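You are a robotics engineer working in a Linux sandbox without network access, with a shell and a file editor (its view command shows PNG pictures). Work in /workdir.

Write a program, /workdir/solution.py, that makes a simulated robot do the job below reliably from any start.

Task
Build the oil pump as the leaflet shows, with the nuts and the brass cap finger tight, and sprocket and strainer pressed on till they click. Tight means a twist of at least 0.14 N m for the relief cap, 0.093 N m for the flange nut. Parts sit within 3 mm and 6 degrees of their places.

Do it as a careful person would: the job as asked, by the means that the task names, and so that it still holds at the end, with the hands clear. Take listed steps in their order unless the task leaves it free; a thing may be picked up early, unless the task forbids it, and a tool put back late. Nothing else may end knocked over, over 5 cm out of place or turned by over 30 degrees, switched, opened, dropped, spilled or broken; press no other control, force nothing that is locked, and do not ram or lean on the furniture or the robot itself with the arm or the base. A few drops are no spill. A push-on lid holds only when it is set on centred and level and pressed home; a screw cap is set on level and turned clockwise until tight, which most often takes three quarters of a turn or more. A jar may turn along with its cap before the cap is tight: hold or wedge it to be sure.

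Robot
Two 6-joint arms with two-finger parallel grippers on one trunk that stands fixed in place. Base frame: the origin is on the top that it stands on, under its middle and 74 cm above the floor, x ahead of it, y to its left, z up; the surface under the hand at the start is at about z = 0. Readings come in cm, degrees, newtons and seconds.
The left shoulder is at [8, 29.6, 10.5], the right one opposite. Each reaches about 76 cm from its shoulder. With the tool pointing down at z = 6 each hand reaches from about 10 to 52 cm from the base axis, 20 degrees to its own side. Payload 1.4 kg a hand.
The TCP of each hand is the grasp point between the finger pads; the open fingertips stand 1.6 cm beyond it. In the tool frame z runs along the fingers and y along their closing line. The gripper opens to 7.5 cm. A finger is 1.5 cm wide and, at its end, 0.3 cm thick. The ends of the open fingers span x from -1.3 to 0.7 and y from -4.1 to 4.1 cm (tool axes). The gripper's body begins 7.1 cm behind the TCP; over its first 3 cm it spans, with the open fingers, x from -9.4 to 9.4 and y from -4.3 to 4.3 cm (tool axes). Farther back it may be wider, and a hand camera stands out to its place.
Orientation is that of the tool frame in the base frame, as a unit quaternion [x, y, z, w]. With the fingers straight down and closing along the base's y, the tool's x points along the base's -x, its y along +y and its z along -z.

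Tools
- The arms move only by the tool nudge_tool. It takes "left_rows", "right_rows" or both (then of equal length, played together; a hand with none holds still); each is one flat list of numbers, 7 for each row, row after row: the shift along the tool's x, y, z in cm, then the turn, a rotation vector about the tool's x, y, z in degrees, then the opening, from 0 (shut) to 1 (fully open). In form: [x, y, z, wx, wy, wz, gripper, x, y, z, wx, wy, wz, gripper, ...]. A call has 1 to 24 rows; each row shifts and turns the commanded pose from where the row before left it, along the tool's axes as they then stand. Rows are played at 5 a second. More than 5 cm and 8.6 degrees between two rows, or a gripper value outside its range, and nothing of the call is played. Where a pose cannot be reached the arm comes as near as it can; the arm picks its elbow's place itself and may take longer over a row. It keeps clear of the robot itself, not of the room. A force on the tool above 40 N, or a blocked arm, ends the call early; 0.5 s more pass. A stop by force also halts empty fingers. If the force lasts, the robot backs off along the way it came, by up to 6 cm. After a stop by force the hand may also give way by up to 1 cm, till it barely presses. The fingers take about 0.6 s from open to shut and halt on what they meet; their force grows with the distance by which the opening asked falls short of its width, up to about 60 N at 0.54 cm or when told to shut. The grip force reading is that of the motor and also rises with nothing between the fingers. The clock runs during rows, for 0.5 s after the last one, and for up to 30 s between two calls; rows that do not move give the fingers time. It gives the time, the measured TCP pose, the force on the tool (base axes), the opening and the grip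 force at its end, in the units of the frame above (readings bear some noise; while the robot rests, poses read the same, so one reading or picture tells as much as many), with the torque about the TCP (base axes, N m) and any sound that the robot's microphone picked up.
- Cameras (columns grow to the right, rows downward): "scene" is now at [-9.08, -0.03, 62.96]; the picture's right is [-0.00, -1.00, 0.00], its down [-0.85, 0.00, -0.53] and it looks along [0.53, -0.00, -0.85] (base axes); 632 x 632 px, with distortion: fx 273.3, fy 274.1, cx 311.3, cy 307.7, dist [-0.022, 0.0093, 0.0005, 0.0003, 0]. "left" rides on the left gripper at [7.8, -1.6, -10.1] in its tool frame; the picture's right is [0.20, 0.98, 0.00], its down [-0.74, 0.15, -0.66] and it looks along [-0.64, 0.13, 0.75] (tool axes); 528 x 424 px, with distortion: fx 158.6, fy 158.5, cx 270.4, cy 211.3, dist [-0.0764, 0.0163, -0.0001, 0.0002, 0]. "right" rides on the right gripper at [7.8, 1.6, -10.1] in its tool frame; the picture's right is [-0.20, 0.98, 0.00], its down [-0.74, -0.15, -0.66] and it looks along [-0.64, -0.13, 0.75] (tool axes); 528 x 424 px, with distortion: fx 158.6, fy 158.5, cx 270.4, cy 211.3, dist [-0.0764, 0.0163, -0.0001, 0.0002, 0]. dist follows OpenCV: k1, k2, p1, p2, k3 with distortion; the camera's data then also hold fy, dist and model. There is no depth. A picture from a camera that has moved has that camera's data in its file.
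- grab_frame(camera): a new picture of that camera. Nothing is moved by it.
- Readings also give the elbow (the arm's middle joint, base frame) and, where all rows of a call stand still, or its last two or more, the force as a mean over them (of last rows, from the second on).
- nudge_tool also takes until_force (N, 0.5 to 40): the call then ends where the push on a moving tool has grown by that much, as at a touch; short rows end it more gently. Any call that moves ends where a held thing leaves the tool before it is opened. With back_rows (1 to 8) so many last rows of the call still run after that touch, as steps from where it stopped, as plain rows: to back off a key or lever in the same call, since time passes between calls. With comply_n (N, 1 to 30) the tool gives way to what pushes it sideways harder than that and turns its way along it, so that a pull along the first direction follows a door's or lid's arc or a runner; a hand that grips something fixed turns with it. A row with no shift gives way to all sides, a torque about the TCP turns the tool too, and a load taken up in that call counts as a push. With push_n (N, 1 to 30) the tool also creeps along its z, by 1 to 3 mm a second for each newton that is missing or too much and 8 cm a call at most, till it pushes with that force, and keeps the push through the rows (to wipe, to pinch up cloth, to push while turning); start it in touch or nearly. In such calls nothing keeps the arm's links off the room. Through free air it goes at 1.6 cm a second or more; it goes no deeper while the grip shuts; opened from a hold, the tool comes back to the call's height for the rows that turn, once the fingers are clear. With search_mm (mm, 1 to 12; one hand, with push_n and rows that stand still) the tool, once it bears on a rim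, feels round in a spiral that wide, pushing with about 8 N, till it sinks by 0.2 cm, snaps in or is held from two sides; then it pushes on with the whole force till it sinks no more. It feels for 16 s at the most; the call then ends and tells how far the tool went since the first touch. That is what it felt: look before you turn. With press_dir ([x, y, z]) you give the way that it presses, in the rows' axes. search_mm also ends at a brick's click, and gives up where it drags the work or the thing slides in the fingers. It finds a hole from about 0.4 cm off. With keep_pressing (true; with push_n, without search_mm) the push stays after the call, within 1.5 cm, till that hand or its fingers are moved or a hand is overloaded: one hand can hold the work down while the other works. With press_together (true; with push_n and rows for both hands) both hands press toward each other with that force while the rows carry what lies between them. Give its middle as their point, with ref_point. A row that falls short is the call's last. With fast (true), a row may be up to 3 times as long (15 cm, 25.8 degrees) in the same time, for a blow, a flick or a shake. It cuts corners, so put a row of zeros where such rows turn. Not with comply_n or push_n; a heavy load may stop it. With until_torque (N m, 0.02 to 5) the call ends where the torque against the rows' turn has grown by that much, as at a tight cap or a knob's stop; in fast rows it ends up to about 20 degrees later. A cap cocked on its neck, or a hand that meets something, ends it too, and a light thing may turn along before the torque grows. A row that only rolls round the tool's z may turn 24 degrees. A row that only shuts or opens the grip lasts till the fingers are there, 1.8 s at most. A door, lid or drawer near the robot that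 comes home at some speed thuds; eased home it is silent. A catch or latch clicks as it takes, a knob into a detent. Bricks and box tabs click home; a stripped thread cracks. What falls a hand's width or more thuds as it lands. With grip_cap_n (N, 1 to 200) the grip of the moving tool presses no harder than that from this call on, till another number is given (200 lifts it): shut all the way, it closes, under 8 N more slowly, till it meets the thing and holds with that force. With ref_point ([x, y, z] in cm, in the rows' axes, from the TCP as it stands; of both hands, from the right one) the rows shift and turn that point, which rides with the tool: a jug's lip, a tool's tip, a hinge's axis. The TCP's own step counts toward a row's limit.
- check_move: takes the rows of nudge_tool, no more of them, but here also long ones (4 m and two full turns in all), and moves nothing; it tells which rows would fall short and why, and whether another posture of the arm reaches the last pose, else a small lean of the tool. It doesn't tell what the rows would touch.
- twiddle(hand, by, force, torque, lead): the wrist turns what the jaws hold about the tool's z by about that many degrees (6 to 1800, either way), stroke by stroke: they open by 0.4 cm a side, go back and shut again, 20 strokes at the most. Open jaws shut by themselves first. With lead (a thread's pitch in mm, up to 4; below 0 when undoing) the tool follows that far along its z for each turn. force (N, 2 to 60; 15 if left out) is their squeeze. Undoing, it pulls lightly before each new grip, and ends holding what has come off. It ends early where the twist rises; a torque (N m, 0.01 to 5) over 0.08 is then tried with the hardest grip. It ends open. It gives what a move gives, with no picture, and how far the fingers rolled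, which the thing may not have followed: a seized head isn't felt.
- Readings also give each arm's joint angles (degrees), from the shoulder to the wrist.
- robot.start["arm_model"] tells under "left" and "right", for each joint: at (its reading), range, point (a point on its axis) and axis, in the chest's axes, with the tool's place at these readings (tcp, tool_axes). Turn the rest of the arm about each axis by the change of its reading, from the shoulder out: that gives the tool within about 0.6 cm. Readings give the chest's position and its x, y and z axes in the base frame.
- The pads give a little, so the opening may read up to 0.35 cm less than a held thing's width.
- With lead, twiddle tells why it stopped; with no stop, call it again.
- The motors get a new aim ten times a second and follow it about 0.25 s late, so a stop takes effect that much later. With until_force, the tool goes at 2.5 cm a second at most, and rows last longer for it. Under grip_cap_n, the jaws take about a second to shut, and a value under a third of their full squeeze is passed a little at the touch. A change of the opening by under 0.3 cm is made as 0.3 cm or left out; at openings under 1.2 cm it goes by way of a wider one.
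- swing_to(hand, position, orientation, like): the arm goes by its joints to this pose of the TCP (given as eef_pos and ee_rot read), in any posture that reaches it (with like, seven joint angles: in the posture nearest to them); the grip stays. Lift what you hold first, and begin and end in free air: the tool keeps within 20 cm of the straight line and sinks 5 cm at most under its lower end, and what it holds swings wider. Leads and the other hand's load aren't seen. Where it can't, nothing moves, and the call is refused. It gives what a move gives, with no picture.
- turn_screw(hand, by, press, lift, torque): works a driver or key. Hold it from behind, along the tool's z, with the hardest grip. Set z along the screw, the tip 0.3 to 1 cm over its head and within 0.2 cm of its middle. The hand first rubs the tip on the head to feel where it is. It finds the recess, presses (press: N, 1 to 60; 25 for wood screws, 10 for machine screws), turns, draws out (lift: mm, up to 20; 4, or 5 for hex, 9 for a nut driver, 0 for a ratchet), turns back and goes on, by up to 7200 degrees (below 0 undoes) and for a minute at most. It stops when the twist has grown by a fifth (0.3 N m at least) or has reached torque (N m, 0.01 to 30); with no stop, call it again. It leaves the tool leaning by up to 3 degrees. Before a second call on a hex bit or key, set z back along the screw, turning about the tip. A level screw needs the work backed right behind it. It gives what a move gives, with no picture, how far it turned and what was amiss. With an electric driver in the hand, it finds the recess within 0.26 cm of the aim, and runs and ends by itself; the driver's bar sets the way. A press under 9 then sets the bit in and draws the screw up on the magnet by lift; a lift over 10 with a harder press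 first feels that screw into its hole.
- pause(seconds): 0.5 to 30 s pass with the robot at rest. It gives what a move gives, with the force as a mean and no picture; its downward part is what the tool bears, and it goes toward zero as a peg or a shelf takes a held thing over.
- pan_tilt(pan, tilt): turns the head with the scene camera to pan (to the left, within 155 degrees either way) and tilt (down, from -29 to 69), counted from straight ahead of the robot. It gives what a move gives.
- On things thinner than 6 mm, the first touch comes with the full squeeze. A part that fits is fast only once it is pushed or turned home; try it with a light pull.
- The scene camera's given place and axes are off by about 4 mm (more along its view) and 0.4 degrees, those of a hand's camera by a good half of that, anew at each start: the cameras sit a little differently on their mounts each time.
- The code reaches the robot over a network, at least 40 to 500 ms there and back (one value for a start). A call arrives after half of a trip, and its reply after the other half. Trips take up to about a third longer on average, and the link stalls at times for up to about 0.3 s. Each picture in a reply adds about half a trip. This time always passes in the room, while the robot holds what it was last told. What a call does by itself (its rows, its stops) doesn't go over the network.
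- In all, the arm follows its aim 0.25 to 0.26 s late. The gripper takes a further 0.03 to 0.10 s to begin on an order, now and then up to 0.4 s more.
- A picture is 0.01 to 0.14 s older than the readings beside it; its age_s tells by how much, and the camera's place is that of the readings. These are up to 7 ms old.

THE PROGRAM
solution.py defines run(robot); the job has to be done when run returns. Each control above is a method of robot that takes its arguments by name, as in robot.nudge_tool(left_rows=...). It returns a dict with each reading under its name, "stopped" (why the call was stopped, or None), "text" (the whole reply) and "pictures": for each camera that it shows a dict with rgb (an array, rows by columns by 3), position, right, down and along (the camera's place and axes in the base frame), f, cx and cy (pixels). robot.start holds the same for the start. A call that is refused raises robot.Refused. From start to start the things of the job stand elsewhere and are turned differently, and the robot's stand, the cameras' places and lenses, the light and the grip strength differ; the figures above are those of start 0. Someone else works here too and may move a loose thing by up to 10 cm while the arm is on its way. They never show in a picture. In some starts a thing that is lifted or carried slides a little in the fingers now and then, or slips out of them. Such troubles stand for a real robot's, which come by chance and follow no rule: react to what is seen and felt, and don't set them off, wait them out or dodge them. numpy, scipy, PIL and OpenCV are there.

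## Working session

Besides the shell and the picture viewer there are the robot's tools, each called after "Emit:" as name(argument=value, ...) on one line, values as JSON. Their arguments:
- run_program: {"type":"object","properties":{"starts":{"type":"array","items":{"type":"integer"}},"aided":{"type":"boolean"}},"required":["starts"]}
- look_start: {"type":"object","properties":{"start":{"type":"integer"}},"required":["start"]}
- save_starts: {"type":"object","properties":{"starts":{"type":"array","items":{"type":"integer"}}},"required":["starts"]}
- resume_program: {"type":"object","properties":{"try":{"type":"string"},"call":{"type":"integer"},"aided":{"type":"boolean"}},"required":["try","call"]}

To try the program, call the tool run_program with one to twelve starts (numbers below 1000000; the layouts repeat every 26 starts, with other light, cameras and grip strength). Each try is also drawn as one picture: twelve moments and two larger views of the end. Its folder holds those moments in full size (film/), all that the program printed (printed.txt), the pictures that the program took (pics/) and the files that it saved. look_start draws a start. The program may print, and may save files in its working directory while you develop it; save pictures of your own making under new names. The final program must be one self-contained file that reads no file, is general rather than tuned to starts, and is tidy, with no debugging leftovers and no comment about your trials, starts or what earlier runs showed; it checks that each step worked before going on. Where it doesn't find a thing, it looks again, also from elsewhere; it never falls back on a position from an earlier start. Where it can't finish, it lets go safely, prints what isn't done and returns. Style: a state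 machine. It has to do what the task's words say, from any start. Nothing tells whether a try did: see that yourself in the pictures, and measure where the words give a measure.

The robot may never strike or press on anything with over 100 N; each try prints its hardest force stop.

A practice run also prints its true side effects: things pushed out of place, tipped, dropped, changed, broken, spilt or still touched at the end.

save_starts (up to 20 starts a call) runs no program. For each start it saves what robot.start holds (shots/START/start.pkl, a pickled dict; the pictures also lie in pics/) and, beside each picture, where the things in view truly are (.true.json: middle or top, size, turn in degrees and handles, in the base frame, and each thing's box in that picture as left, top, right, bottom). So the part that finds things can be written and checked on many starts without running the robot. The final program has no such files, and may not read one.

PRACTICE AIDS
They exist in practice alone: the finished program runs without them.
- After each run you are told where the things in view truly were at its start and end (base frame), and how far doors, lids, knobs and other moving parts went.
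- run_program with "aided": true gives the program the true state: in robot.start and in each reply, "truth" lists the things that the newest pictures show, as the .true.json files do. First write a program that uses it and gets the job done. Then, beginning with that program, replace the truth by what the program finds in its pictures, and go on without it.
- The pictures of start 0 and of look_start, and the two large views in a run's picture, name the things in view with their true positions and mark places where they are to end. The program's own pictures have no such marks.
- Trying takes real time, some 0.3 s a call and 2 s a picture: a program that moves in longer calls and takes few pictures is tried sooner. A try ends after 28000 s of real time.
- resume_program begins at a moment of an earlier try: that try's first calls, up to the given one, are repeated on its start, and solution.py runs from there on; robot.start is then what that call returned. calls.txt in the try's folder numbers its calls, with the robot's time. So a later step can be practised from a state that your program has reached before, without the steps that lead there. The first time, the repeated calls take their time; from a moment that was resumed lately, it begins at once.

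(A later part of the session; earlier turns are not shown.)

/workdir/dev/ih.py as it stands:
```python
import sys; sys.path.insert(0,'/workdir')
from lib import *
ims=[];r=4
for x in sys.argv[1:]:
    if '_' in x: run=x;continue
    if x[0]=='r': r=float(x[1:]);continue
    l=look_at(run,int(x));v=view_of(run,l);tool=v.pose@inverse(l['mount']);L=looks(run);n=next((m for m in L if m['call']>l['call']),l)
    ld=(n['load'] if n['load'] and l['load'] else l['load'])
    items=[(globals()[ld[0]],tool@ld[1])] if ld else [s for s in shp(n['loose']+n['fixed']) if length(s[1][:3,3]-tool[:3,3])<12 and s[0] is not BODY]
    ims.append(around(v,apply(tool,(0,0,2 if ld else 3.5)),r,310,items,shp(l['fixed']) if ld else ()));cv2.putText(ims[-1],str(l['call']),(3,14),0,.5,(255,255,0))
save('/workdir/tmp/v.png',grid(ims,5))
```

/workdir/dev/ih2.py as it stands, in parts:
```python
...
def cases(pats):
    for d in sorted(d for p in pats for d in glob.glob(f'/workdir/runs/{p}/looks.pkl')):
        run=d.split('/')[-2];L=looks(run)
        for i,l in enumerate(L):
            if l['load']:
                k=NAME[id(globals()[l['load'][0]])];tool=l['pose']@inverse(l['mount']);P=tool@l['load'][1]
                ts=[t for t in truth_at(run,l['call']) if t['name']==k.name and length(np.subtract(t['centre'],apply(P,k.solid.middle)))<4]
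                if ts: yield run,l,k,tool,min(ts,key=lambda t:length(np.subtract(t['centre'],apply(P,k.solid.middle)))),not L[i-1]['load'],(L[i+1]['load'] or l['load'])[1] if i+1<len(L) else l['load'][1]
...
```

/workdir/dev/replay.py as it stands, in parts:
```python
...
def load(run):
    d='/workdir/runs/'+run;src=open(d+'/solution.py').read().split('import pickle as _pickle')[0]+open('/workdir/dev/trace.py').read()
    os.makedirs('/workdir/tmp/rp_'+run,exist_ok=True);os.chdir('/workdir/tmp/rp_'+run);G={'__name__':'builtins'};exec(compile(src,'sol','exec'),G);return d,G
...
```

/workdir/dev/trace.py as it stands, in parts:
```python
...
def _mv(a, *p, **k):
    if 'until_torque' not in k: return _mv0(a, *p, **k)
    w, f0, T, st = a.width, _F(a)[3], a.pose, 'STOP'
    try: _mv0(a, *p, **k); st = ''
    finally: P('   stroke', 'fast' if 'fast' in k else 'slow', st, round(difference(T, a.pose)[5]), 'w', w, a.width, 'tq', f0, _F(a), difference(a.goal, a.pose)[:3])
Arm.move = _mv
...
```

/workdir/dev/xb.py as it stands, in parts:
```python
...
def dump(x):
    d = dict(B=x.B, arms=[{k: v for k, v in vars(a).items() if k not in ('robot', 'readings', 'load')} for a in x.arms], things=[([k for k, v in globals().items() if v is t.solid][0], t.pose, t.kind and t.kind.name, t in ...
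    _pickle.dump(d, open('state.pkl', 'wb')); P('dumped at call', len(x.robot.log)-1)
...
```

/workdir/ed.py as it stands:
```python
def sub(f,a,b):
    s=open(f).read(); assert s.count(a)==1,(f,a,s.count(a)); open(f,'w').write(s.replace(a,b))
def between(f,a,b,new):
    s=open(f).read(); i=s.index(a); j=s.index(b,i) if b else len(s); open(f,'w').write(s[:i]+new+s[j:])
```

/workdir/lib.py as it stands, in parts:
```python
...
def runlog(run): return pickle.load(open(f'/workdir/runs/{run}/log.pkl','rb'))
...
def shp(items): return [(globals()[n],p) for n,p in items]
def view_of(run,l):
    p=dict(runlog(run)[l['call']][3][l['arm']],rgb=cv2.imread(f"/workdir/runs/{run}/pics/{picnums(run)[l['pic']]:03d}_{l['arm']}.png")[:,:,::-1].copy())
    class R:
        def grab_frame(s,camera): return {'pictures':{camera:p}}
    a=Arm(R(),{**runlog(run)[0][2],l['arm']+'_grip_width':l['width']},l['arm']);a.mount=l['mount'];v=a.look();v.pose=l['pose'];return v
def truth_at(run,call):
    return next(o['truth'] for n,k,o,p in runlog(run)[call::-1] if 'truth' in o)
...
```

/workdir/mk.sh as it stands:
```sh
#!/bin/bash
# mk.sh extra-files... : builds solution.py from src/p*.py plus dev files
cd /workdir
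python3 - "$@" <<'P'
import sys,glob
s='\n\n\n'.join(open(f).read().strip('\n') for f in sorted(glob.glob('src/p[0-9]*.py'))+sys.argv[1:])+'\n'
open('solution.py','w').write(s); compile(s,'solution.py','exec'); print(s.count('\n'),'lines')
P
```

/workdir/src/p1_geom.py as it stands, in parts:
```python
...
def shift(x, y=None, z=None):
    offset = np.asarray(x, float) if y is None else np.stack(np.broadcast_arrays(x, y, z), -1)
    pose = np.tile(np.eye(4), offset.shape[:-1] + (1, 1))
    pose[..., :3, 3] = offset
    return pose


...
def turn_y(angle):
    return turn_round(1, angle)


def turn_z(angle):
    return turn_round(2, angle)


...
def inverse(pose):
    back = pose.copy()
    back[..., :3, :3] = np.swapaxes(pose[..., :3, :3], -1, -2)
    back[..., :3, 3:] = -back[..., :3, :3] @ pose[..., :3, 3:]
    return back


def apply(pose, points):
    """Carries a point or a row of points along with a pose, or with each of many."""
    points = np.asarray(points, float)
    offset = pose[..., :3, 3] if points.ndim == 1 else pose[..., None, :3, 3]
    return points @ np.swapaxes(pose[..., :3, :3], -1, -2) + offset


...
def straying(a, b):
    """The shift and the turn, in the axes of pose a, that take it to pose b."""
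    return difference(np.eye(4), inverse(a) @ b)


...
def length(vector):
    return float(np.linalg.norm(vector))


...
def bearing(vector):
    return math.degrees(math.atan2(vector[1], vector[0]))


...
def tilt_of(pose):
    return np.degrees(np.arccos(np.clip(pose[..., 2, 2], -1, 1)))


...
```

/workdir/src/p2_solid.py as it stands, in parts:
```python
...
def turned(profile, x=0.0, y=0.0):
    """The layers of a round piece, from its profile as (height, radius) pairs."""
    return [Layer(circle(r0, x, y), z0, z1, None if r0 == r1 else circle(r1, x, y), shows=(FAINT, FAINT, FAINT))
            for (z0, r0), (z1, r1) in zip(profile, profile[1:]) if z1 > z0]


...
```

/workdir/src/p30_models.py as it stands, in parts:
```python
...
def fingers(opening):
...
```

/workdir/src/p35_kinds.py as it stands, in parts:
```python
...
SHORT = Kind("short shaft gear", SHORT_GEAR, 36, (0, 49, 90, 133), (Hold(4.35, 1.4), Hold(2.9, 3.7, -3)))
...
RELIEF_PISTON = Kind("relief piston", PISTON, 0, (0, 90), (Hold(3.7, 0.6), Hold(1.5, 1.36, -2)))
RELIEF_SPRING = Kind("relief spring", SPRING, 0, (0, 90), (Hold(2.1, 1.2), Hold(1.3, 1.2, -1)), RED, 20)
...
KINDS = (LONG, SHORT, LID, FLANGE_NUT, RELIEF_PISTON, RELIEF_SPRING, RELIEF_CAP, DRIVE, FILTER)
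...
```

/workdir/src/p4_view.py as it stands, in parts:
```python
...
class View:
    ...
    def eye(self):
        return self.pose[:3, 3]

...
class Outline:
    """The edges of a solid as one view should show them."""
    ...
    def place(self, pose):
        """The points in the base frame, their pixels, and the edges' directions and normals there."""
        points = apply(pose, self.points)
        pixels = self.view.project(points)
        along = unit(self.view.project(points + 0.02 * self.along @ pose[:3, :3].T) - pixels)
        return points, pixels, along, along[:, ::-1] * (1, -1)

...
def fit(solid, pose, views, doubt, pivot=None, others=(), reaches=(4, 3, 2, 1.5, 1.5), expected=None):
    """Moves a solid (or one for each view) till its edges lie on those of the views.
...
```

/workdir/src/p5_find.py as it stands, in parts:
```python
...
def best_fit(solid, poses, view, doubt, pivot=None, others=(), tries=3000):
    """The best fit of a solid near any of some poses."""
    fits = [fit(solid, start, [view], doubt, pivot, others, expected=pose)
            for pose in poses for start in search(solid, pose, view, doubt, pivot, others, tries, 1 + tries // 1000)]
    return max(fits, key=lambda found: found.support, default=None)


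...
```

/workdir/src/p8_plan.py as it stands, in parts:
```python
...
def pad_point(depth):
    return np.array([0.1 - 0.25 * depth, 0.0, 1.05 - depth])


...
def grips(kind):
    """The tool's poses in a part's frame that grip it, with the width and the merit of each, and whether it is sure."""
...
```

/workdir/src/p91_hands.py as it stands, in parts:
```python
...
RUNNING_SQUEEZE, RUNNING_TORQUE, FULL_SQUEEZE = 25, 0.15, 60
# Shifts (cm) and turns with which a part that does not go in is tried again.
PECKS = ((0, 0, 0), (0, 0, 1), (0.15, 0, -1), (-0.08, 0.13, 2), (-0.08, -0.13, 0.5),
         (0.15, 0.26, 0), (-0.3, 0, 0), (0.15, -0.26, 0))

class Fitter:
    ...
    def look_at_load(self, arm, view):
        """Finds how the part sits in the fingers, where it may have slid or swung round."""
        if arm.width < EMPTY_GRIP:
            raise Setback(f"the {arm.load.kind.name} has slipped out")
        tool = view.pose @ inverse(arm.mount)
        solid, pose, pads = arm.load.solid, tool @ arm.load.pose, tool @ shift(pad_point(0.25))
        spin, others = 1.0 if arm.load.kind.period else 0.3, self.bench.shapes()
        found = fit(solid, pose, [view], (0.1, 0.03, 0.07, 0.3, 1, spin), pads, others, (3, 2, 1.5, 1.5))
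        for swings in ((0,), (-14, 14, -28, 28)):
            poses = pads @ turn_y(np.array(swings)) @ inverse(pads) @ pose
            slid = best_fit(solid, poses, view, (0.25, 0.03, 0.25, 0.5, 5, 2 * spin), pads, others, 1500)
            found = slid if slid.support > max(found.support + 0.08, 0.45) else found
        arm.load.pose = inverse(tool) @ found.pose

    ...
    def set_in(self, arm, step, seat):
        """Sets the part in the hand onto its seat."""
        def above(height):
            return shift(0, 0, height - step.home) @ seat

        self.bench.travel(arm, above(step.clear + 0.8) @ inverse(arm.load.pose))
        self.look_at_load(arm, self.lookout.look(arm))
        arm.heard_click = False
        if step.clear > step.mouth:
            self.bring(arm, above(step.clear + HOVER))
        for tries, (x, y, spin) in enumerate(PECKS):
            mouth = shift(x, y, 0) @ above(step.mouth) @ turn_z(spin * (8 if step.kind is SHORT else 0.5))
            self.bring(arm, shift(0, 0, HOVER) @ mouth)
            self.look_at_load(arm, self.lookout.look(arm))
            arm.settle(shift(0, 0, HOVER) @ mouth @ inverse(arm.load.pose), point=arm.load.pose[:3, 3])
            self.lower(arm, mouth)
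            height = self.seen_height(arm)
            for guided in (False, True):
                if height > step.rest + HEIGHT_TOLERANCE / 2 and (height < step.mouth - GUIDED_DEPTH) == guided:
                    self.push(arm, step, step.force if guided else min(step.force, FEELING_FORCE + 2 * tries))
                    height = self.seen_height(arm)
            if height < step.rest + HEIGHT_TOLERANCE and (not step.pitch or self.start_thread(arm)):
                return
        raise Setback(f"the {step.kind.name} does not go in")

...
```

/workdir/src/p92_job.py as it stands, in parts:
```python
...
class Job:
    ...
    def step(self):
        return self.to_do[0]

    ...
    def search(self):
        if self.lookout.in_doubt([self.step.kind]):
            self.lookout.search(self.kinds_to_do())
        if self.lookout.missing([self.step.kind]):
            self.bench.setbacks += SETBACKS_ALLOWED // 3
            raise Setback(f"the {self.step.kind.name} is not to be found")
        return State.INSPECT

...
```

```bash
cd /workdir && cat > dev/ih3.py <<'E'
import os; os.environ['OMP_NUM_THREADS']=os.environ['OPENBLAS_NUM_THREADS']='1'
exec(open('/workdir/dev/ih2.py').read().split("if __name__")[0])
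cv2.setNumThreads(1)
PAD=shift(pad_point(.25));CS=[];ok=False;n=0
for run,l,k,tool,t,first,new in cases(['019*','02*']):
    ch=straying(PAD,new@inverse(l['load'][1])@PAD)
    if first: ok=True;n=0
    n+=1
    good=t['tilt']<3.5 and tilt_of(tool@l['load'][1])<3.5 and (length(ch[:3])<.15 or abs(ch[4])>8.5)
    if ok and good and n<=3 and (n==1+l['call']%3 or abs(ch[4])>8.5 or k in(RELIEF_PISTON,RELIEF_SPRING)): CS.append((run,l,k,tool))
    ok&=abs(ch[4])<3
def one(i):
    run,l,k,tool=CS[i];v=view_of(run,l);rng=np.random.default_rng(i);pads=tool@PAD;others=shp(l['fixed']);solid=k.solid;spin=1. if k.period else .3
    ref=fit(solid,tool@l['load'][1],[v],(.1,.03,.07,.3,1,spin),pads,others,(3,2,1.5,1.5));out=[]
    for mode in range(3):
        a=rng.uniform(0,2*np.pi);d=rng.uniform(.25,.8 if k.solid.radius>2.3 else .5)
        P=[np.eye(4),shift(d*np.cos(a),0,d*np.sin(a))@turn_y(rng.normal(0,3)),turn_y(rng.choice([-1,1])*rng.uniform(8,30))][mode]
        pose=pads@P@inverse(pads)@(ref.pose if mode else tool@l['load'][1])
        H=[fit(solid,pose,[v],(.1,.03,.07,.3,1,spin),pads,others,(3,2,1.5,1.5))];tags=[0]
        for tag,sw,doubt in ((1,0,(.3,.03,.3,.4,2,spin)),*((2,s,(.08,.03,.08,.4,5,spin)) for s in (-12,12,-26,26))):
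            p=pads@turn_y(sw)@inverse(pads)@pose
            for st in search(solid,p,v,doubt,pads,others,1500,2): H.append(fit(solid,st,[v],doubt,pads,others,expected=p));tags.append(tag)
        rows=[]
        for tag,h in zip(tags,H):
            px=Outline(v,solid,h.pose,others).place(h.pose)[1]
            rows.append((tag,h.support,h.count,len(np.unique(np.round(px/1.5),axis=0)),*straying(pads,h.pose@inverse(pose)@pads),*straying(ref.pose,h.pose)))
        out.append((run,l['call'],k.name,mode,np.array(rows)))
    return out
if __name__=='__main__':
    from multiprocessing import Pool
    print(len(CS));pickle.dump(sum(Pool(2).map(one,range(len(CS))),[]),open('/workdir/tmp/ih3.pkl','wb'))
E
time timeout 575 python3 dev/ih3.py
```

```text
342
real	4m16.526s
user	8m2.200s
sys	0m15.707s
```

```bash
cd /workdir && cat > tmp/ih4.py <<'E'
import pickle,numpy as np,itertools
D=pickle.load(open('tmp/ih3.pkl','rb'))
kinds=list(dict.fromkeys(d[2] for d in D))
def ev(rule,show=False):
    R=np.zeros((3,len(kinds),2))
    for run,call,k,mode,r in D:
        j=rule(r);e=r[j,10:];bad=np.hypot(e[0],e[1])>.2 or np.hypot(e[3],e[4])>6
        R[mode,kinds.index(k)]+=(bad,1)
        if show and bad and mode==0: print(run,call,k,r[0,1:4].round(2),r[j,[0,1,2,3,4,6,8]].round(2))
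    return R
def mk(g1,g2,n0,ws,wt):
    def rule(r):
        s=r[:,1]*r[:,3]/(r[:,3]+n0)*(r[0,3]+n0)/max(r[0,3],1)-np.array([0,g1,g2])[r[:,0].astype(int)]-ws*np.abs(r[:,8])-wt*np.hypot(r[:,4],r[:,6])
        return s.argmax()
    return rule
if __name__=='__main__':
    print([k[-8:] for k in kinds]);R=ev(lambda r:0);print(R[0,:,1])
    R=ev(lambda r:(np.hypot(r[:,10],r[:,11])/.2+np.hypot(r[:,13],r[:,14])/6).argmin());print('oracle',R[...,0])
    res=[]
    for p in itertools.product((.02,.05,.08,.12),(.03,.08,.15,.25),(0,30,100,1000),(0,.004,.008,.014),(0,.1)):
        R=ev(mk(*p))[...,0].sum(1);res.append((R@(20,2,.5),p,R))
    for x in sorted(res,key=lambda x:x[0])[:12]: print(x)
    print(ev(mk(*min(res,key=lambda x:x[0])[1]),True)[...,0])
E
python3 tmp/ih4.py
```

```text
['mp cover', 'ange nut', 'f piston', 'f spring', 'lief cap', 'sprocket', 'strainer', 'aft gear', 'aft gear']
[28. 86. 54. 63. 17. 25. 22. 21. 26.]
oracle [[ 0.  0.  0.  0.  0.  0.  0.  0.  0.]
 [ 0. 15. 12.  4.  0.  1.  2.  0.  5.]
 [ 0.  1. 10.  0.  0.  0.  0.  0.  3.]]
(np.float64(429.0), (0.02, 0.08, 0, 0.004, 0.1), array([ 11.,  75., 118.]))
(np.float64(429.5), (0.02, 0.08, 0, 0.004, 0), array([ 11.,  67., 151.]))
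(np.float64(441.0), (0.05, 0.08, 0, 0.004, 0), array([ 11.,  80., 122.]))
(np.float64(443.0), (0.02, 0.03, 0, 0.008, 0), array([ 11.,  68., 174.]))
(np.float64(446.0), (0.02, 0.03, 0, 0.008, 0.1), array([ 11.,  76., 148.]))
(np.float64(447.5), (0.02, 0.15, 0, 0, 0.1), array([ 12.,  75., 115.]))
(np.float64(447.5), (0.05, 0.08, 0, 0.004, 0.1), array([ 11.,  88., 103.]))
(np.float64(448.5), (0.02, 0.15, 0, 0, 0), array([ 12.,  67., 149.]))
(np.float64(452.5), (0.02, 0.08, 0, 0.008, 0.1), array([ 10.,  74., 209.]))
(np.float64(456.0), (0.02, 0.08, 0, 0.008, 0), array([ 10.,  67., 244.]))
(np.float64(457.5), (0.08, 0.08, 0, 0.004, 0), array([ 11.,  91., 111.]))
(np.float64(459.5), (0.05, 0.03, 0, 0.008, 0), array([ 11.,  81., 155.]))
019_start13 617 relief piston [0. 0. 2.] [  2.   0.   0.   0.   0.  -0. -26.]
019_start2 705 relief piston [0.14 4.   3.  ] [ 1.    0.    0.    0.   -0.97  0.59  0.84]
019_start6 752 relief piston [ 0.23 11.    8.  ] [ 2.000e+00  7.600e-01  6.000e+00  3.000e+00  0.000e+00  1.000e-02
 -1.297e+01]
020_start62 654 relief piston [0.13 6.   3.  ] [ 1.    0.    0.    0.   -0.59 -0.34 -3.32]
020_start63 660 relief piston [0. 0. 1.] [2.000e+00 2.700e-01 4.200e+01 3.100e+01 1.000e-02 0.000e+00 2.711e+01]
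020_start71 634 relief piston [0. 6. 3.] [ 1.    0.    0.    0.    0.1  -0.83 -6.74]
024_start79 695 flange nut [ 0.28 92.   64.  ] [ 1.0e+00  5.7e-01  6.2e+01  4.4e+01 -4.6e-01 -3.9e-01 -2.0e-02]
024_start79 1032 relief piston [0.15 4.   3.  ] [  2.     0.     0.     0.    -0.07  -0.1  -24.68]
024_start82 228 flange nut [ 0.25 77.   59.  ] [ 1.    0.46 64.   49.   -0.35 -0.1  -0.12]
024_start82 619 relief piston [0.14 7.   4.  ] [  2.     0.     0.     0.    -0.11  -0.19 -22.3 ]
024_start92 1021 relief piston [ 0.06 11.    7.  ] [ 1.    0.    0.    0.   -0.47 -0.39 -1.21]
[[ 0.  2.  9.  0.  0.  0.  0.  0.  0.]
 [ 0. 23. 28.  9.  0.  3.  3.  1.  8.]
 [ 0. 45. 40. 19.  4.  1.  5.  0.  4.]]/workdir/tmp/ih4.py:13: RuntimeWarning: invalid value encountered in divide
  s=r[:,1]*r[:,3]/(r[:,3]+n0)*(r[0,3]+n0)/max(r[0,3],1)-np.array([0,g1,g2])[r[:,0].astype(int)]-ws*np.abs(r[:,8])-wt*np.hypot(r[:,4],r[:,6])
```

```bash
cd /workdir && sed -i 's/ld=(n\[.load.\] if n\[.load.\] and l\[.load.\] else l\[.load.\])/ld=(n["load"] if n["load"] and l["load"] and not os.environ.get("PRIOR") else l["load"])/; s/^import sys;/import sys,os;/' dev/ih.py && PRIOR=1 python3 dev/ih.py r3 019_start13 617 019_start2 705 019_start6 752 024_start79 1032 695 024_start82 228 024_start89 805 024_start95 767 945 024_start99 789
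```

```text
(no output)
```

View /workdir/tmp/v.png

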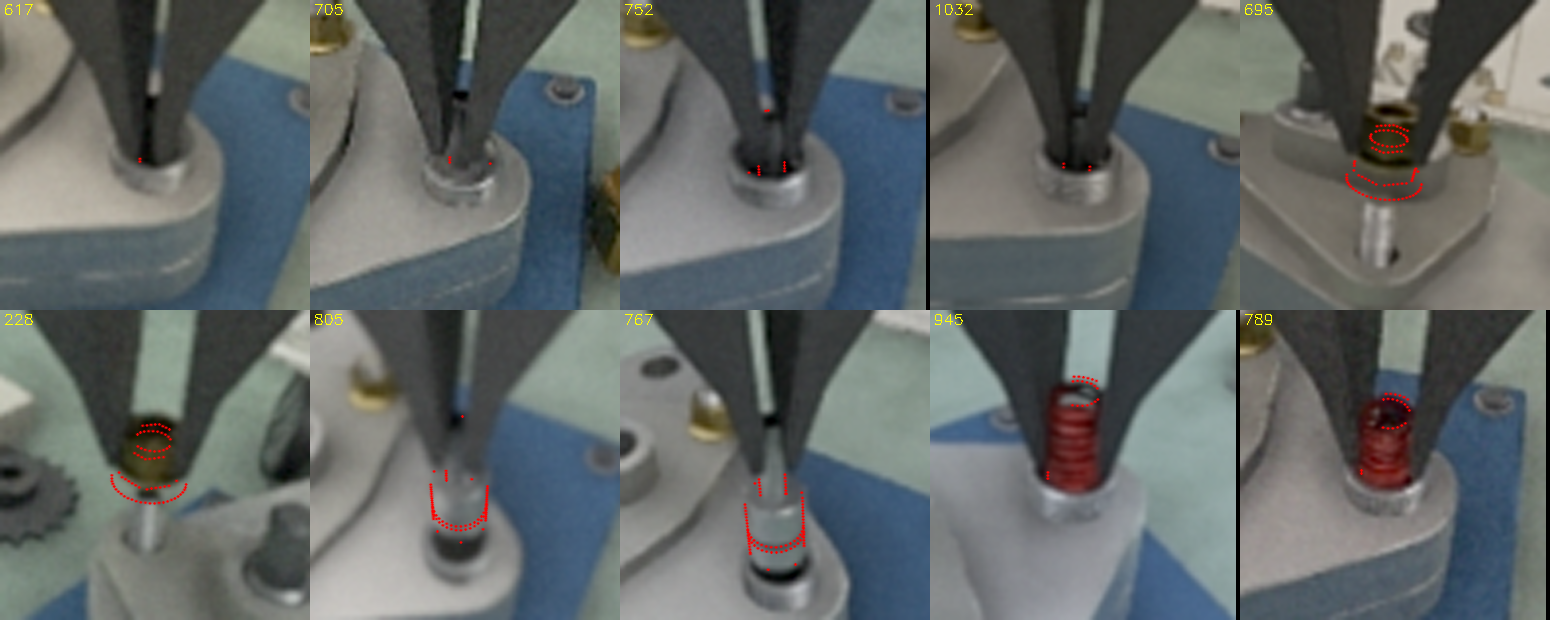

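```bash
cd /workdir && python3 - <<'E'
exec(open('/workdir/dev/ih2.py').read().split("if __name__")[0])
from collections import defaultdict
np.set_printoptions(suppress=True,precision=2,linewidth=200)
R=defaultdict(list)
for run,l,k,tool,t,first,new in cases(['01[5-9]*','02*']):
    if first and t['centre'][2]>6.5 and t['tilt']<30: R[run].append((l['call'],k,tool,np.subtract(t['centre'],apply(tool@l['load'][1],k.solid.middle)),apply(tool@new,k.solid.middle)-apply(tool@l['load'][1],k.solid.middle),t['tilt'],l['arm']))
A=[]
for run,v in R.items():
    if len(v)<4: continue
    off=np.median([x[3] for x in v],0)
    for c,k,tool,d,ch,tilt,arm in v:
        e=tool[:3,:3].T@(d-off);A.append(e)
        if length(e)>.27: print(run,c,k.name,arm[0],'tool',e,'world z %.2f'%(d-off)[2],'found',tool[:3,:3].T@ch,'tilt',tilt,'lean',round(180-tilt_of(tool)))
print(len(A),np.median(np.abs(A),0))
E
```

```text
019_start13 600 relief piston l tool [-0.39  0.01  0.08] world z -0.03 found [-0.25 -0.   -0.04] tilt 0 lean 8
019_start13 672 relief cap l tool [ 0.29  0.06 -0.24] world z 0.20 found [ 0.05  0.03 -0.04] tilt 1 lean 7
019_start13 800 oil strainer l tool [0.58 0.06 0.2 ] world z -0.58 found [0.49 0.06 0.18] tilt 1 lean 53
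019_start2 101 long shaft gear l tool [-0.23  0.04  0.2 ] world z -0.04 found [-0.28 -0.02  0.09] tilt 9 lean 34
019_start2 685 relief piston l tool [-0.45 -0.01  0.06] world z -0.01 found [-0.31 -0.02 -0.03] tilt 0 lean 7
019_start2 901 oil strainer l tool [0.26 0.64 0.58] world z -0.38 found [0.03 0.   0.02] tilt 1 lean 29
020_start53 1415 oil strainer l tool [0.9  0.15 0.47] world z -1.00 found [0.85 0.05 0.37] tilt 2 lean 52
020_start59 904 oil strainer l tool [0.3  0.06 0.05] world z -0.25 found [ 0.14 -0.01  0.06] tilt 2 lean 45
020_start63 637 relief piston l tool [-0.41 -0.01  0.07] world z -0.02 found [-0.24 -0.   -0.04] tilt 1 lean 8
020_start63 988 oil strainer l tool [ 0.34 -0.03  0.25] world z -0.42 found [ 0.25 -0.03  0.2 ] tilt 1 lean 52
020_start70 336 short shaft gear l tool [-0.53 -0.06  0.32] world z -0.57 found [-0.16 -0.03 -0.06] tilt 3 lean 36
020_start70 888 pump cover l tool [0.5  0.02 0.26] world z 0.01 found [0.56 0.   0.3 ] tilt 2 lean 29
020_start71 490 flange nut l tool [-0.24 -0.1  -0.1 ] world z 0.13 found [-0.14  0.01 -0.04] tilt 0 lean 8
020_start71 963 oil strainer l tool [ 0.31  0.01 -0.07] world z -0.26 found [0.11 0.02 0.02] tilt 1 lean 67
020_start74 103 long shaft gear l tool [ 0.56 -0.08 -0.3 ] world z 0.00 found [ 0.51 -0.02 -0.31] tilt 4 lean 28
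020_start74 703 relief piston l tool [ 0.52 -0.03  0.09] world z -0.16 found [0.39 0.   0.06] tilt 0 lean 7
020_start74 957 oil strainer l tool [ 0.57 -0.12  0.64] world z -0.06 found [0.48 0.02 0.25] tilt 5 lean 44
020_start76 202 pump cover r tool [0.29 0.02 0.66] world z -0.73 found [0.39 0.01 0.56] tilt 2 lean 23
020_start76 439 flange nut r tool [-0.65 -0.01  0.49] world z 0.00 found [-0.23 -0.   -0.16] tilt 0 lean 37
022_start70 807 relief piston l tool [-0.44  0.03 -0.1 ] world z 0.16 found [-0.27  0.   -0.1 ] tilt 0 lean 8
022_start70 988 drive sprocket l tool [-0.14 -0.07  0.24] world z -0.20 found [-0.   -0.    0.01] tilt 1 lean 15
024_start100 883 oil strainer r tool [0.76 0.08 0.76] world z -1.07 found [0.81 0.01 0.69] tilt 0 lean 53
024_start101 810 relief cap r tool [ 0.13 -0.02 -0.32] world z 0.30 found [-0.   -0.02 -0.26] tilt 1 lean 8
024_start101 900 drive sprocket r tool [-0.16 -0.02  0.28] world z -0.26 found [0.01 0.   0.  ] tilt 1 lean 7
024_start102 938 relief spring r tool [ 0.27 -0.07 -0.11] world z 0.04 found [ 0.01 -0.02  0.  ] tilt 0 lean 15
024_start102 970 relief cap r tool [ 0.29 -0.06 -0.27] world z 0.18 found [ 0.06 -0.03 -0.04] tilt 0 lean 15
024_start79 695 flange nut l tool [-0.67 -0.02 -0.03] world z 0.36 found [-0.17 -0.   -0.53] tilt 1 lean 30
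024_start82 183 pump cover l tool [-0.32 -0.01  0.53] world z -0.49 found [-0.29 -0.01  0.43] tilt 2 lean 7
024_start82 228 flange nut l tool [-0.28 -0.02  0.04] world z 0.06 found [-0.37  0.   -0.18] tilt 1 lean 22
024_start82 673 relief cap l tool [ 0.27 -0.04 -0.22] world z 0.19 found [ 0.07  0.02 -0.02] tilt 1 lean 8
024_start89 960 relief piston r tool [ 0.56 -0.06  0.1 ] world z -0.55 found [0.45 0.01 0.11] tilt 1 lean 67
024_start92 1164 drive sprocket l tool [-0.22 -0.09  0.34] world z -0.24 found [-0.02 -0.01  0.04] tilt 1 lean 22
024_start99 1009 drive sprocket l tool [-0.12 -0.05  0.3 ] world z -0.28 found [ 0.02 -0.02  0.05] tilt 0 lean 8
258 [0.07 0.03 0.07]
```

```bash
cd /workdir && python3 - <<'E'
exec(open('/workdir/dev/ih2.py').read().split("if __name__")[0])
from collections import defaultdict
np.set_printoptions(suppress=True,precision=2,linewidth=200)
R=defaultdict(list)
for run,l,k,tool,t,first,new in cases(['019*','02*']):
    if first and t['centre'][2]>6.5 and t['tilt']<30: R[run].append((l['call'],k,tool,np.subtract(t['centre'],apply(tool@new,k.solid.middle))))
A=defaultdict(list)
for run,v in R.items():
    if len(v)<6: continue
    off=np.median([x[3] for x in v],0)
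    for c,k,tool,d in v: e=tool[:3,:3].T@(d-off);A[k.name].append((e@(-.57,0,.82),e@(.82,0,.57),e[1],d[2]))
for k,v in A.items(): print(k,len(v),np.median(v,0),np.std(v,0))
import re
N=defaultdict(list)
for f in sorted(glob.glob('runs/02[0-4]*/trace.txt')):
    for m in re.finditer(r'== SET_IN ([a-z ]+)\n(.*?)==',open(f).read(),re.S): N[m[1]].append(m[2].count('lowered'))
for k,v in N.items(): print(k,sorted(Counter(v).items()))
E
```

```text
long shaft gear 22 [-0.    0.   -0.01  0.07] [0.08 0.04 0.04 0.06]
short shaft gear 20 [ 0.01 -0.01  0.01  0.04] [0.14 0.05 0.04 0.15]
pump cover 22 [-0.01 -0.01 -0.02  0.05] [0.05 0.06 0.06 0.05]
flange nut 68 [ 0.02 -0.03 -0.01  0.07] [0.13 0.1  0.04 0.13]
relief piston 22 [ 0.02 -0.03  0.01  0.03] [0.1  0.07 0.03 0.08]
relief spring 21 [-0.09  0.02 -0.    0.11] [0.08 0.05 0.03 0.07]
relief cap 21 [-0.2   0.01 -0.01  0.18] [0.08 0.05 0.04 0.07]
drive sprocket 20 [ 0.18  0.01 -0.02 -0.08] [0.11 0.05 0.03 0.07]
oil strainer 23 [-0.04  0.09  0.01 -0.04] [0.16 0.11 0.14 0.14]
long shaft gear [(0, 1), (1, 24), (2, 1)]
short shaft gear [(1, 24), (2, 1), (8, 1)]
pump cover [(0, 2), (1, 24)]
flange nut [(1, 61), (2, 2), (3, 2), (8, 3)]
relief piston [(1, 16), (2, 1), (4, 1), (5, 1)]
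relief spring [(1, 14), (2, 2), (7, 1), (8, 1)]
relief cap [(1, 18)]
drive sprocket [(1, 17), (2, 2)]
oil strainer [(1, 20), (8, 1)]
```

```bash
cd /workdir && cat > tmp/ih5.py <<'E'
exec(open('tmp/ih4.py').read().split('if __name__')[0])
D=[d for d in D if d[:2] not in(('024_start79',695),('024_start82',228))]
few={d[:2] for d in D if d[3]==0 and d[4][0,2]<25};D=[d for d in D if d[3]==0 or d[:2] not in few]
def mk(g1,g2,n0,ws,lo):
    def rule(r):
        s=r[:,1]-np.array([0,g1,g2])[r[:,0].astype(int)]-ws*np.abs(r[:,8])
        s[1:][(r[1:,2]<n0)]=-9;s[0]=max(s[0],lo)
        return s.argmax()
    return rule
res=[]
for p in itertools.product((.02,.05,.08),(.05,.08,.15,.25),(25,45),(0,.004,.008),(0,.3,.4)):
    R=ev(mk(*p))[...,0].sum(1);res.append((R@(20,2,.5),p,R))
for x in sorted(res,key=lambda x:x[0])[:10]: print(x)
for p in ((.05,.15,40,0,.35),(.05,.05,40,.006,.33),(.04,.04,40,.008,.3)): print(p);print(ev(mk(*p),True)[...,0])
g=[(d[4][d[4][:,0]==2,1].max()-d[4][0,1],d[:3],d[4][0,1:3].round(2)) for d in D if d[3]==0];print(sorted(g,key=lambda x:-x[0])[:12])
E
python3 tmp/ih5.py
```

```text
(np.float64(149.5), (0.02, 0.05, 25, 0.004, 0.3), array([ 0., 53., 87.]))
(np.float64(153.5), (0.02, 0.05, 45, 0.004, 0), array([ 0., 53., 95.]))
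(np.float64(154.0), (0.02, 0.05, 25, 0.004, 0.4), array([  0.,  52., 100.]))
(np.float64(154.0), (0.02, 0.05, 45, 0.004, 0.3), array([ 0., 53., 96.]))
(np.float64(158.0), (0.02, 0.05, 45, 0.004, 0.4), array([  0.,  52., 108.]))
(np.float64(168.5), (0.02, 0.08, 25, 0.004, 0.3), array([  0.,  52., 129.]))
(np.float64(169.0), (0.02, 0.05, 25, 0.004, 0), array([ 1., 53., 86.]))
(np.float64(169.5), (0.02, 0.15, 45, 0, 0), array([  0.,  52., 131.]))
(np.float64(170.5), (0.02, 0.08, 45, 0.004, 0), array([  0.,  52., 133.]))
(np.float64(170.5), (0.02, 0.15, 45, 0, 0.3), array([  0.,  52., 133.]))
(0.05, 0.15, 40, 0, 0.35)
020_start74 792 relief spring [ 0.49 28.   18.  ] [2.000e+00 6.500e-01 4.400e+01 3.000e+01 5.000e-02 3.000e-02 2.724e+01]
[[ 0.  0.  0.  1.  0.  0.  0.  0.  0.]
 [ 0. 25. 18.  5.  1.  3.  3.  2.  8.]
 [ 0. 37. 26. 16.  3. 14.  4.  0.  6.]]
(0.05, 0.05, 40, 0.006, 0.33)
[[ 0.  0.  0.  0.  0.  0.  0.  0.  0.]
 [ 0. 25. 18.  6.  1.  3.  3.  2.  8.]
 [ 0. 52. 30. 18.  3.  8.  5.  0.  4.]]
(0.04, 0.04, 40, 0.008, 0.3)
[[ 0.  0.  0.  0.  0.  0.  0.  0.  0.]
 [ 0. 24. 17.  5.  0.  2.  3.  2.  8.]
 [ 0. 66. 37. 24.  4. 13.  7.  1.  5.]]
[(np.float64(0.5326414572361564), ('019_start6', 752, 'relief piston'), array([ 0.23, 11.  ])), (np.float64(0.2733932097386425), ('020_start63', 660, 'relief piston'), array([0., 0.])), (np.float64(0.2009499907280367), ('020_start62', 173, 'short shaft gear'), array([  0.45, 117.  ])), (np.float64(0.1650550435853726), ('019_start13', 818, 'oil strainer'), array([  0.59, 184.  ])), (np.float64(0.15860908146534702), ('020_start74', 792, 'relief spring'), array([ 0.49, 28.  ])), (np.float64(0.15755185991702225), ('020_start53', 816, 'flange nut'), array([ 0.37, 89.  ])), (np.float64(0.13711818123594757), ('020_start71', 634, 'relief piston'),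 array([0., 6.])), (np.float64(0.13462198598596692), ('019_start2', 705, 'relief piston'), array([0.14, 4.  ])), (np.float64(0.1256909937099936), ('024_start102', 414, 'flange nut'), array([ 0.51, 75.  ])), (np.float64(0.11445629163095555), ('020_start63', 696, 'relief spring'), array([ 0.45, 24.  ])), (np.float64(0.11093083402454124), ('024_start100', 660, 'relief piston'), array([0.36, 7.  ])), (np.float64(0.1031176935128545), ('019_start13', 617, 'relief piston'), array([0., 0.]))]
```

```bash
cd /workdir && python3 - <<'E'
from ed import *
between('src/p91_hands.py','''        for swings in ((0,), (-14''','''        arm.load.pose = inverse(tool) @ found.pose''','''        if found.count > 40:
            slid = best_fit(solid, [pose], view, (0.3, 0.03, 0.3, 0.4, 2, spin), pads, others, 1500)
            found = slid if slid.count > 40 and slid.support > max(found.support + 0.06, 0.38) else found
        if found.count > 40 and found.support < 0.36:
            poses = pads @ turn_y(np.array([-26, -12, 12, 26])) @ inverse(pads) @ pose
            swung = best_fit(solid, poses, view, (0.08, 0.03, 0.08, 0.4, 5, spin), pads, others, 1500)
            found = swung if swung.count > 40 and swung.support > max(found.support + 0.18, 0.48) else found
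''')
sub('src/p91_hands.py','''# Shifts (cm) and turns with which a part that does not go in is tried again.
PECKS = ((0, 0, 0), (0, 0, 1), (0.15, 0, -1), (-0.08, 0.13, 2), (-0.08, -0.13, 0.5),
         (0.15, 0.26, 0), (-0.3, 0, 0), (0.15, -0.26, 0))''','''# How a part that does not go in is tried again: shifted along the camera's view and across it (cm), and turned.
PECKS = ((0, 0, 0), (0, 0, 1), (0.17, 0, -1), (-0.17, 0, 2), (0.34, 0, 0.5), (-0.34, 0, 0), (0, 0.15, 0), (0, -0.15, 0))''')
sub('src/p91_hands.py','''        for tries, (x, y, spin) in enumerate(PECKS):
            mouth = shift(x, y, 0) @ above(step.mouth) @ turn_z(spin * (8 if step.kind is SHORT else 0.5))
''','''        for tries, (along, across, spin) in enumerate(PECKS):
            aside = apply(turn_z(bearing(arm.pose[:3, 1])), (across, along, 0))
            mouth = shift(aside) @ above(step.mouth) @ turn_z(spin * (8 if step.kind is SHORT else 0.5))
''')
E
W=200 ./tr 024_start95 120 300 "inhand|bear " | head -60
```

```text
125 lowered [-.01,-.03,.33] -> [.11,-.07,-2.37,-.58,-.6,-.02] [2.3,-1.1,7.3,.03]
126 height 1.11 1.04 (T,[39,6.6,4.9],36,0)
126 == LET_GO long 
129 == CHECK long 
130 seated [.7,.7,.7,.7] (208,1.17,[0,.03,-.03,-.08,-.05,-.09]) (T,[39,6.6,4.9],36,0)
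134 !!  there is no short  to be gripped where it was seen []
146 bearings False [0,0] [0,0,0,0,0,0]
150 bearings False [0,0] [0,0,0,0,0,0]
150 inspect [68,35] left [(short ,[67.52,34.8,2.08],51,.72)]
156 bearings False [0,0] [0,0,0,0,0,0]
158 inspect [68,35] left [(short ,[67.46,35.02,2.09],51,.72)]
158 grasp left lean 15 w 1.4 3.2 merit 2.86 q [-15,45,81,0,64,37] [39,31,78,57,90,-3] to [39.35,3.28,1.2]
158 == TAKE short 
166 took [.77,.77,.77,.77,.76] 1.29 slip [.02,0,.01]
166 == SET_IN short 
197 lowered [-.04,.03,.16] -> [.11,-.01,-2.29,-.82,-.65,.33] [1.2,-2.7,7.4,.03]
198 height 1.18 1.13 (T,[39,3.4,3.6],162,0)
198 == LET_GO short 
201 == CHECK short 
202 seated [.65,.65,.65,.65] (165,1.22,[0,.01,.02,-.1,.04,.08]) (T,[39,3.4,3.6],162,0)
206 inspect [19,9] left [(cover,[19.11,8.84,1.07],0,.77)]
206 grasp left lean 7.5 w 2.35 4.15 merit 3.96 q [59,-0,127,47,92,5] [54,19,103,51,94,20] to [25.15,2.63,0]
206 == TAKE cover
214 took [.73,.73,.73,.73,.68] 2.35 slip [.04,0,-.03]
214 == SET_DOWN cover
227 lowered [.01,0,.24] -> [-.01,-.07,-.06,-.68,-.33,.26] [1.7,-2.2,8.3,.01]
235 inspect [26,2] right [(cover,[25.94,1.95,1.11],0,.76)]
235 grasp right lean 22.5 w 2.35 4.15 merit -.44 q [64,27,92,65,112,103] [44,40,61,63,74,-41] to [39.36,4.88,4.8]
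235 == TAKE cover
243 took [.74,.74,.74,.74,.69] 2.32 slip [-0,-0,-.03]
243 == SET_IN cover
272 lowered [.01,.01,.34] -> [-.06,.12,-2.3,.49,-.52,.17] [4.5,3,7.7,.06]
273 height 4.72 4.69 (T,[39,6.1,5.9],-90,0)
273 == LET_GO cover
276 == CHECK cover
277 seated [.64,.64,.64,.64] (324,4.76,[-0,-0,-.04,-.11,-.12,-.47]) (T,[39,6,5.9],-90,0)
281 bearings False [0,0] [0,0,0,0,0,0]
281 inspect [52,-16] right [(nut,[52.52,-16,.53],0,.76)]
281 grasp right lean 30 w 1.29 3.09 merit 1.23 q [14,34,86,34,75,-25] [48,40,63,50,76,-22] to [39.38,10.08,5.6]
281 == TAKE nut
290 STOP stopped in row 1 (right hand): the force on the tool passed its limit at 40 N (the readings are from after the
290 !!  the right arm: stopped in row 1 (right hand): the force on the tool passed its limit at 40 N (the readings are from after the stop); the commanded pos [take:1897,grip:1910,set_opening:1290,fol
298 bearings False [0,0] [0,0,0,0,0,0]
298 inspect [52,-16] right [(nut,[52.59,-16.13,.52],0,.71)]
298 grasp right lean 30 w 1.29 3.09 merit 1.31 q [19,34,87,32,103,26] [48,40,63,50,76,-22] to [39.38,10.08,5.6]
298 == TAKE nut
```

```bash
cd /workdir && python3 - <<'E'
from lib import *
L=runlog('024_start95')
for i in range(283,293):
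    n,k,o,p=L[i]
    if n=='nudge_tool': print(i,np.round(np.reshape(k['right_rows'],(-1,7)).sum(0),2),o['right_eef_pos'],o['right_contact_force'],o['right_grip_width'],(o['stopped'] or '')[:400])
print([t for t in truth_at('024_start95',285) if 'nut' in t['name']])
E
grep -h -i "hardest" runs/024_start95/*.txt | head -3; python3 dev/ih.py r3 024_start95 283 285; W=200 ./tr 024_start95 0 100 | grep -i "short\|body"
```

```text
284 [ 0.14 -0.16  2.2  -0.25 -0.05 -0.46  0.82] [51.42, -16.83, 2.93] [0.0, -0.5, 0.5] 3.08 
286 [-0.04  0.19  1.14 -0.17  0.01 -0.39  0.82] [51.63, -16.21, 1.99] [-1.3, -1.3, -1.0] 3.08 
287 [-0.18 -0.01  0.18  0.05 -0.2   0.12  0.41] [51.84, -16.14, 2.0] [-5.3, -3.1, -0.1] 3.08 
288 [ 0.23  0.19  0.17 -0.36  0.18  0.14  0.41] [51.93, -16.01, 1.92] [3.7, 1.1, 0.9] 3.08 
289 [ 0.04 -0.06 -0.15  0.21  0.58  0.08  0.41] [51.72, -16.0, 1.8] [2.1, 0.0, -0.3] 3.08 
290 [0. 0. 0. 0. 0. 0. 0.] [51.78, -16.25, 2.08] [-4.8, -1.1, -0.5] 1.2 stopped in row 1 (right hand): the force on the tool passed its limit at 40 N (the readings are from after the stop); the commanded pose is now the measured one
291 [0. 0. 0. 0. 0. 0. 0.] [51.74, -16.16, 2.07] [-2.8, 0.2, -0.6] 1.2 
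292 [0.   0.   0.   0.   0.   0.   0.29] [51.78, -16.15, 2.09] [-0.3, 0.7, -0.5] 2.21 
[{'name': 'flange nut', 'centre': [22.0, -4.8, 0.6], 'size': [1.7, 1.7, 1.1], 'yaw': 52.0, 'tilt': 0, 'foot_top_z': [0.0, 1.1]}, {'name': 'flange nut', 'centre': [32.3, -10.3, 0.6], 'size': [1.7, 1.7, 1.1], 'yaw': 176.0, 'tilt': 0, 'foot_top_z': [0.0, 1.1]}, {'name': 'flange nut', 'centre': [52.2, -15.9, 0.6], 'size': [1.7, 1.7, 1.1], 'yaw': -15.0, 'tilt': 0, 'foot_top_z': [0.0, 1.1]}]
37 body [39.36,4.88] -90.26 [[-.5,-.2,-0,-0,-.2,-2.2,.1,.3,-.3,0,-.8],[-.6,.1,-.2,-.6,-2.3,-2.8,0,-0,-.3,-0,-.8]]
74 inspect [60,37] left [(short ,[59.57,37.42,2.38],0,.66)]
```

View /workdir/tmp/v.png

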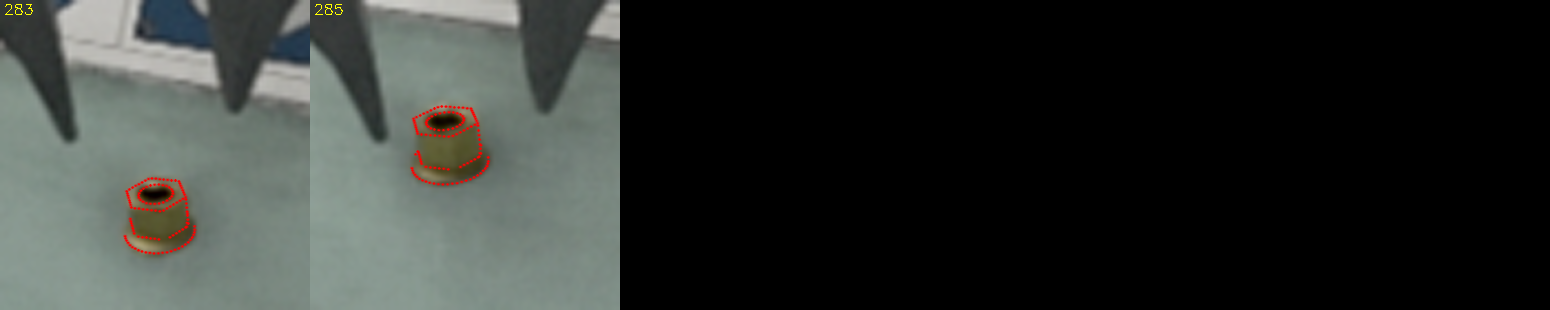

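```bash
cd /workdir && ls runs/024_start95 | head -20; grep -i -h "force" runs/024_start95/calls.txt | head -3; python3 - <<'E'
from lib import *
for k in KINDS:
    T,W,M,S=grips(k);s=(T[:,1,1]>.99)&S
    print(k.name,[(round(180-float(tilt_of(t))),round(float(apply(t,fingers(w).corners)[:,2].min()),2),round(float(m),1)) for t,w,m in sorted(zip(T[s],W[s],M[s]),key=lambda x:-x[2])[:9]])
E
```

```text
calls.txt
film
film.png
log.pkl
looks.pkl
pics
printed.txt
solution.py
trace.txt
long shaft gear [(8, 4.11, 1.2), (15, 4.06, 0.6), (0, 4.18, 0.5), (8, 4.57, 0.5), (22, 4.03, -0.0), (8, 4.93, -0.0), (15, 4.52, -0.1), (0, 4.63, -0.1), (8, 6.23, -0.5)]
short shaft gear [(8, 3.98, -0.0), (15, 3.93, -0.6), (0, 4.03, -0.7), (22, 3.9, -1.2), (30, 3.87, -1.8)]
pump cover [(8, 1.28, -0.0), (15, 1.23, -0.6), (0, 1.33, -0.7), (22, 1.2, -1.2), (8, 1.28, -1.2), (8, 1.28, -1.2), (15, 1.23, -1.8), (15, 1.23, -1.8), (30, 1.17, -1.8)]
flange nut [(8, 0.61, -0.0), (15, 0.56, -0.6), (0, 0.66, -0.7), (22, 0.53, -1.2), (30, 0.5, -1.8)]
relief piston [(8, 2.51, 1.2), (15, 2.46, 0.6), (0, 2.58, 0.5), (8, 2.97, 0.5), (22, 2.43, -0.0), (8, 3.33, -0.0), (15, 2.92, -0.1), (0, 3.03, -0.1), (15, 3.28, -0.6)]
relief spring [(8, 0.91, 1.2), (8, 0.4, 1.2), (15, 0.86, 0.6), (15, 0.34, 0.6), (0, 0.98, 0.5), (0, 0.48, 0.5), (8, 1.37, 0.5), (8, 0.11, 0.2), (8, -0.4, 0.2)]
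relief cap [(8, 0.71, 1.2), (8, 0.2, 1.2), (15, 0.66, 0.6), (15, 0.14, 0.6), (0, 0.78, 0.5), (0, 0.28, 0.5), (8, 1.17, 0.5), (22, 0.63, -0.0), (22, 0.12, -0.0)]
drive sprocket [(8, 0.73, -0.0), (15, 0.68, -0.6), (0, 0.78, -0.7), (22, 0.65, -1.2), (30, 0.62, -1.8), (38, 0.59, -2.5)]
oil strainer [(8, 5.76, 1.2), (8, 5.25, 1.2), (15, 5.71, 0.6), (15, 5.19, 0.6), (0, 5.83, 0.5), (0, 5.33, 0.5), (8, 6.22, 0.5), (22, 5.68, -0.0), (22, 5.17, -0.0)]
```

```bash
cd /workdir && sed -i "s/'fast' if 'fast' in k else 'slow', st,/'fast' if 'fast' in k else 'slow', st.lower(),/" dev/trace.py && ./mk.sh dev/trace.py && cat > bad <<'E'
#!/bin/bash
cd /workdir; for d in runs/$1_start*; do r=$(basename $d); echo "-- $r"; W=${W:-170} ./tr $r 0 9000 | grep '!!\|STOP\|SHORT\|REFUSED\|Traceback\|SLIDE\|REGRIP' | grep -v "STOP stopped" | head -${N:-10}; done
E
chmod +x bad
```

```text
2464 lines
```

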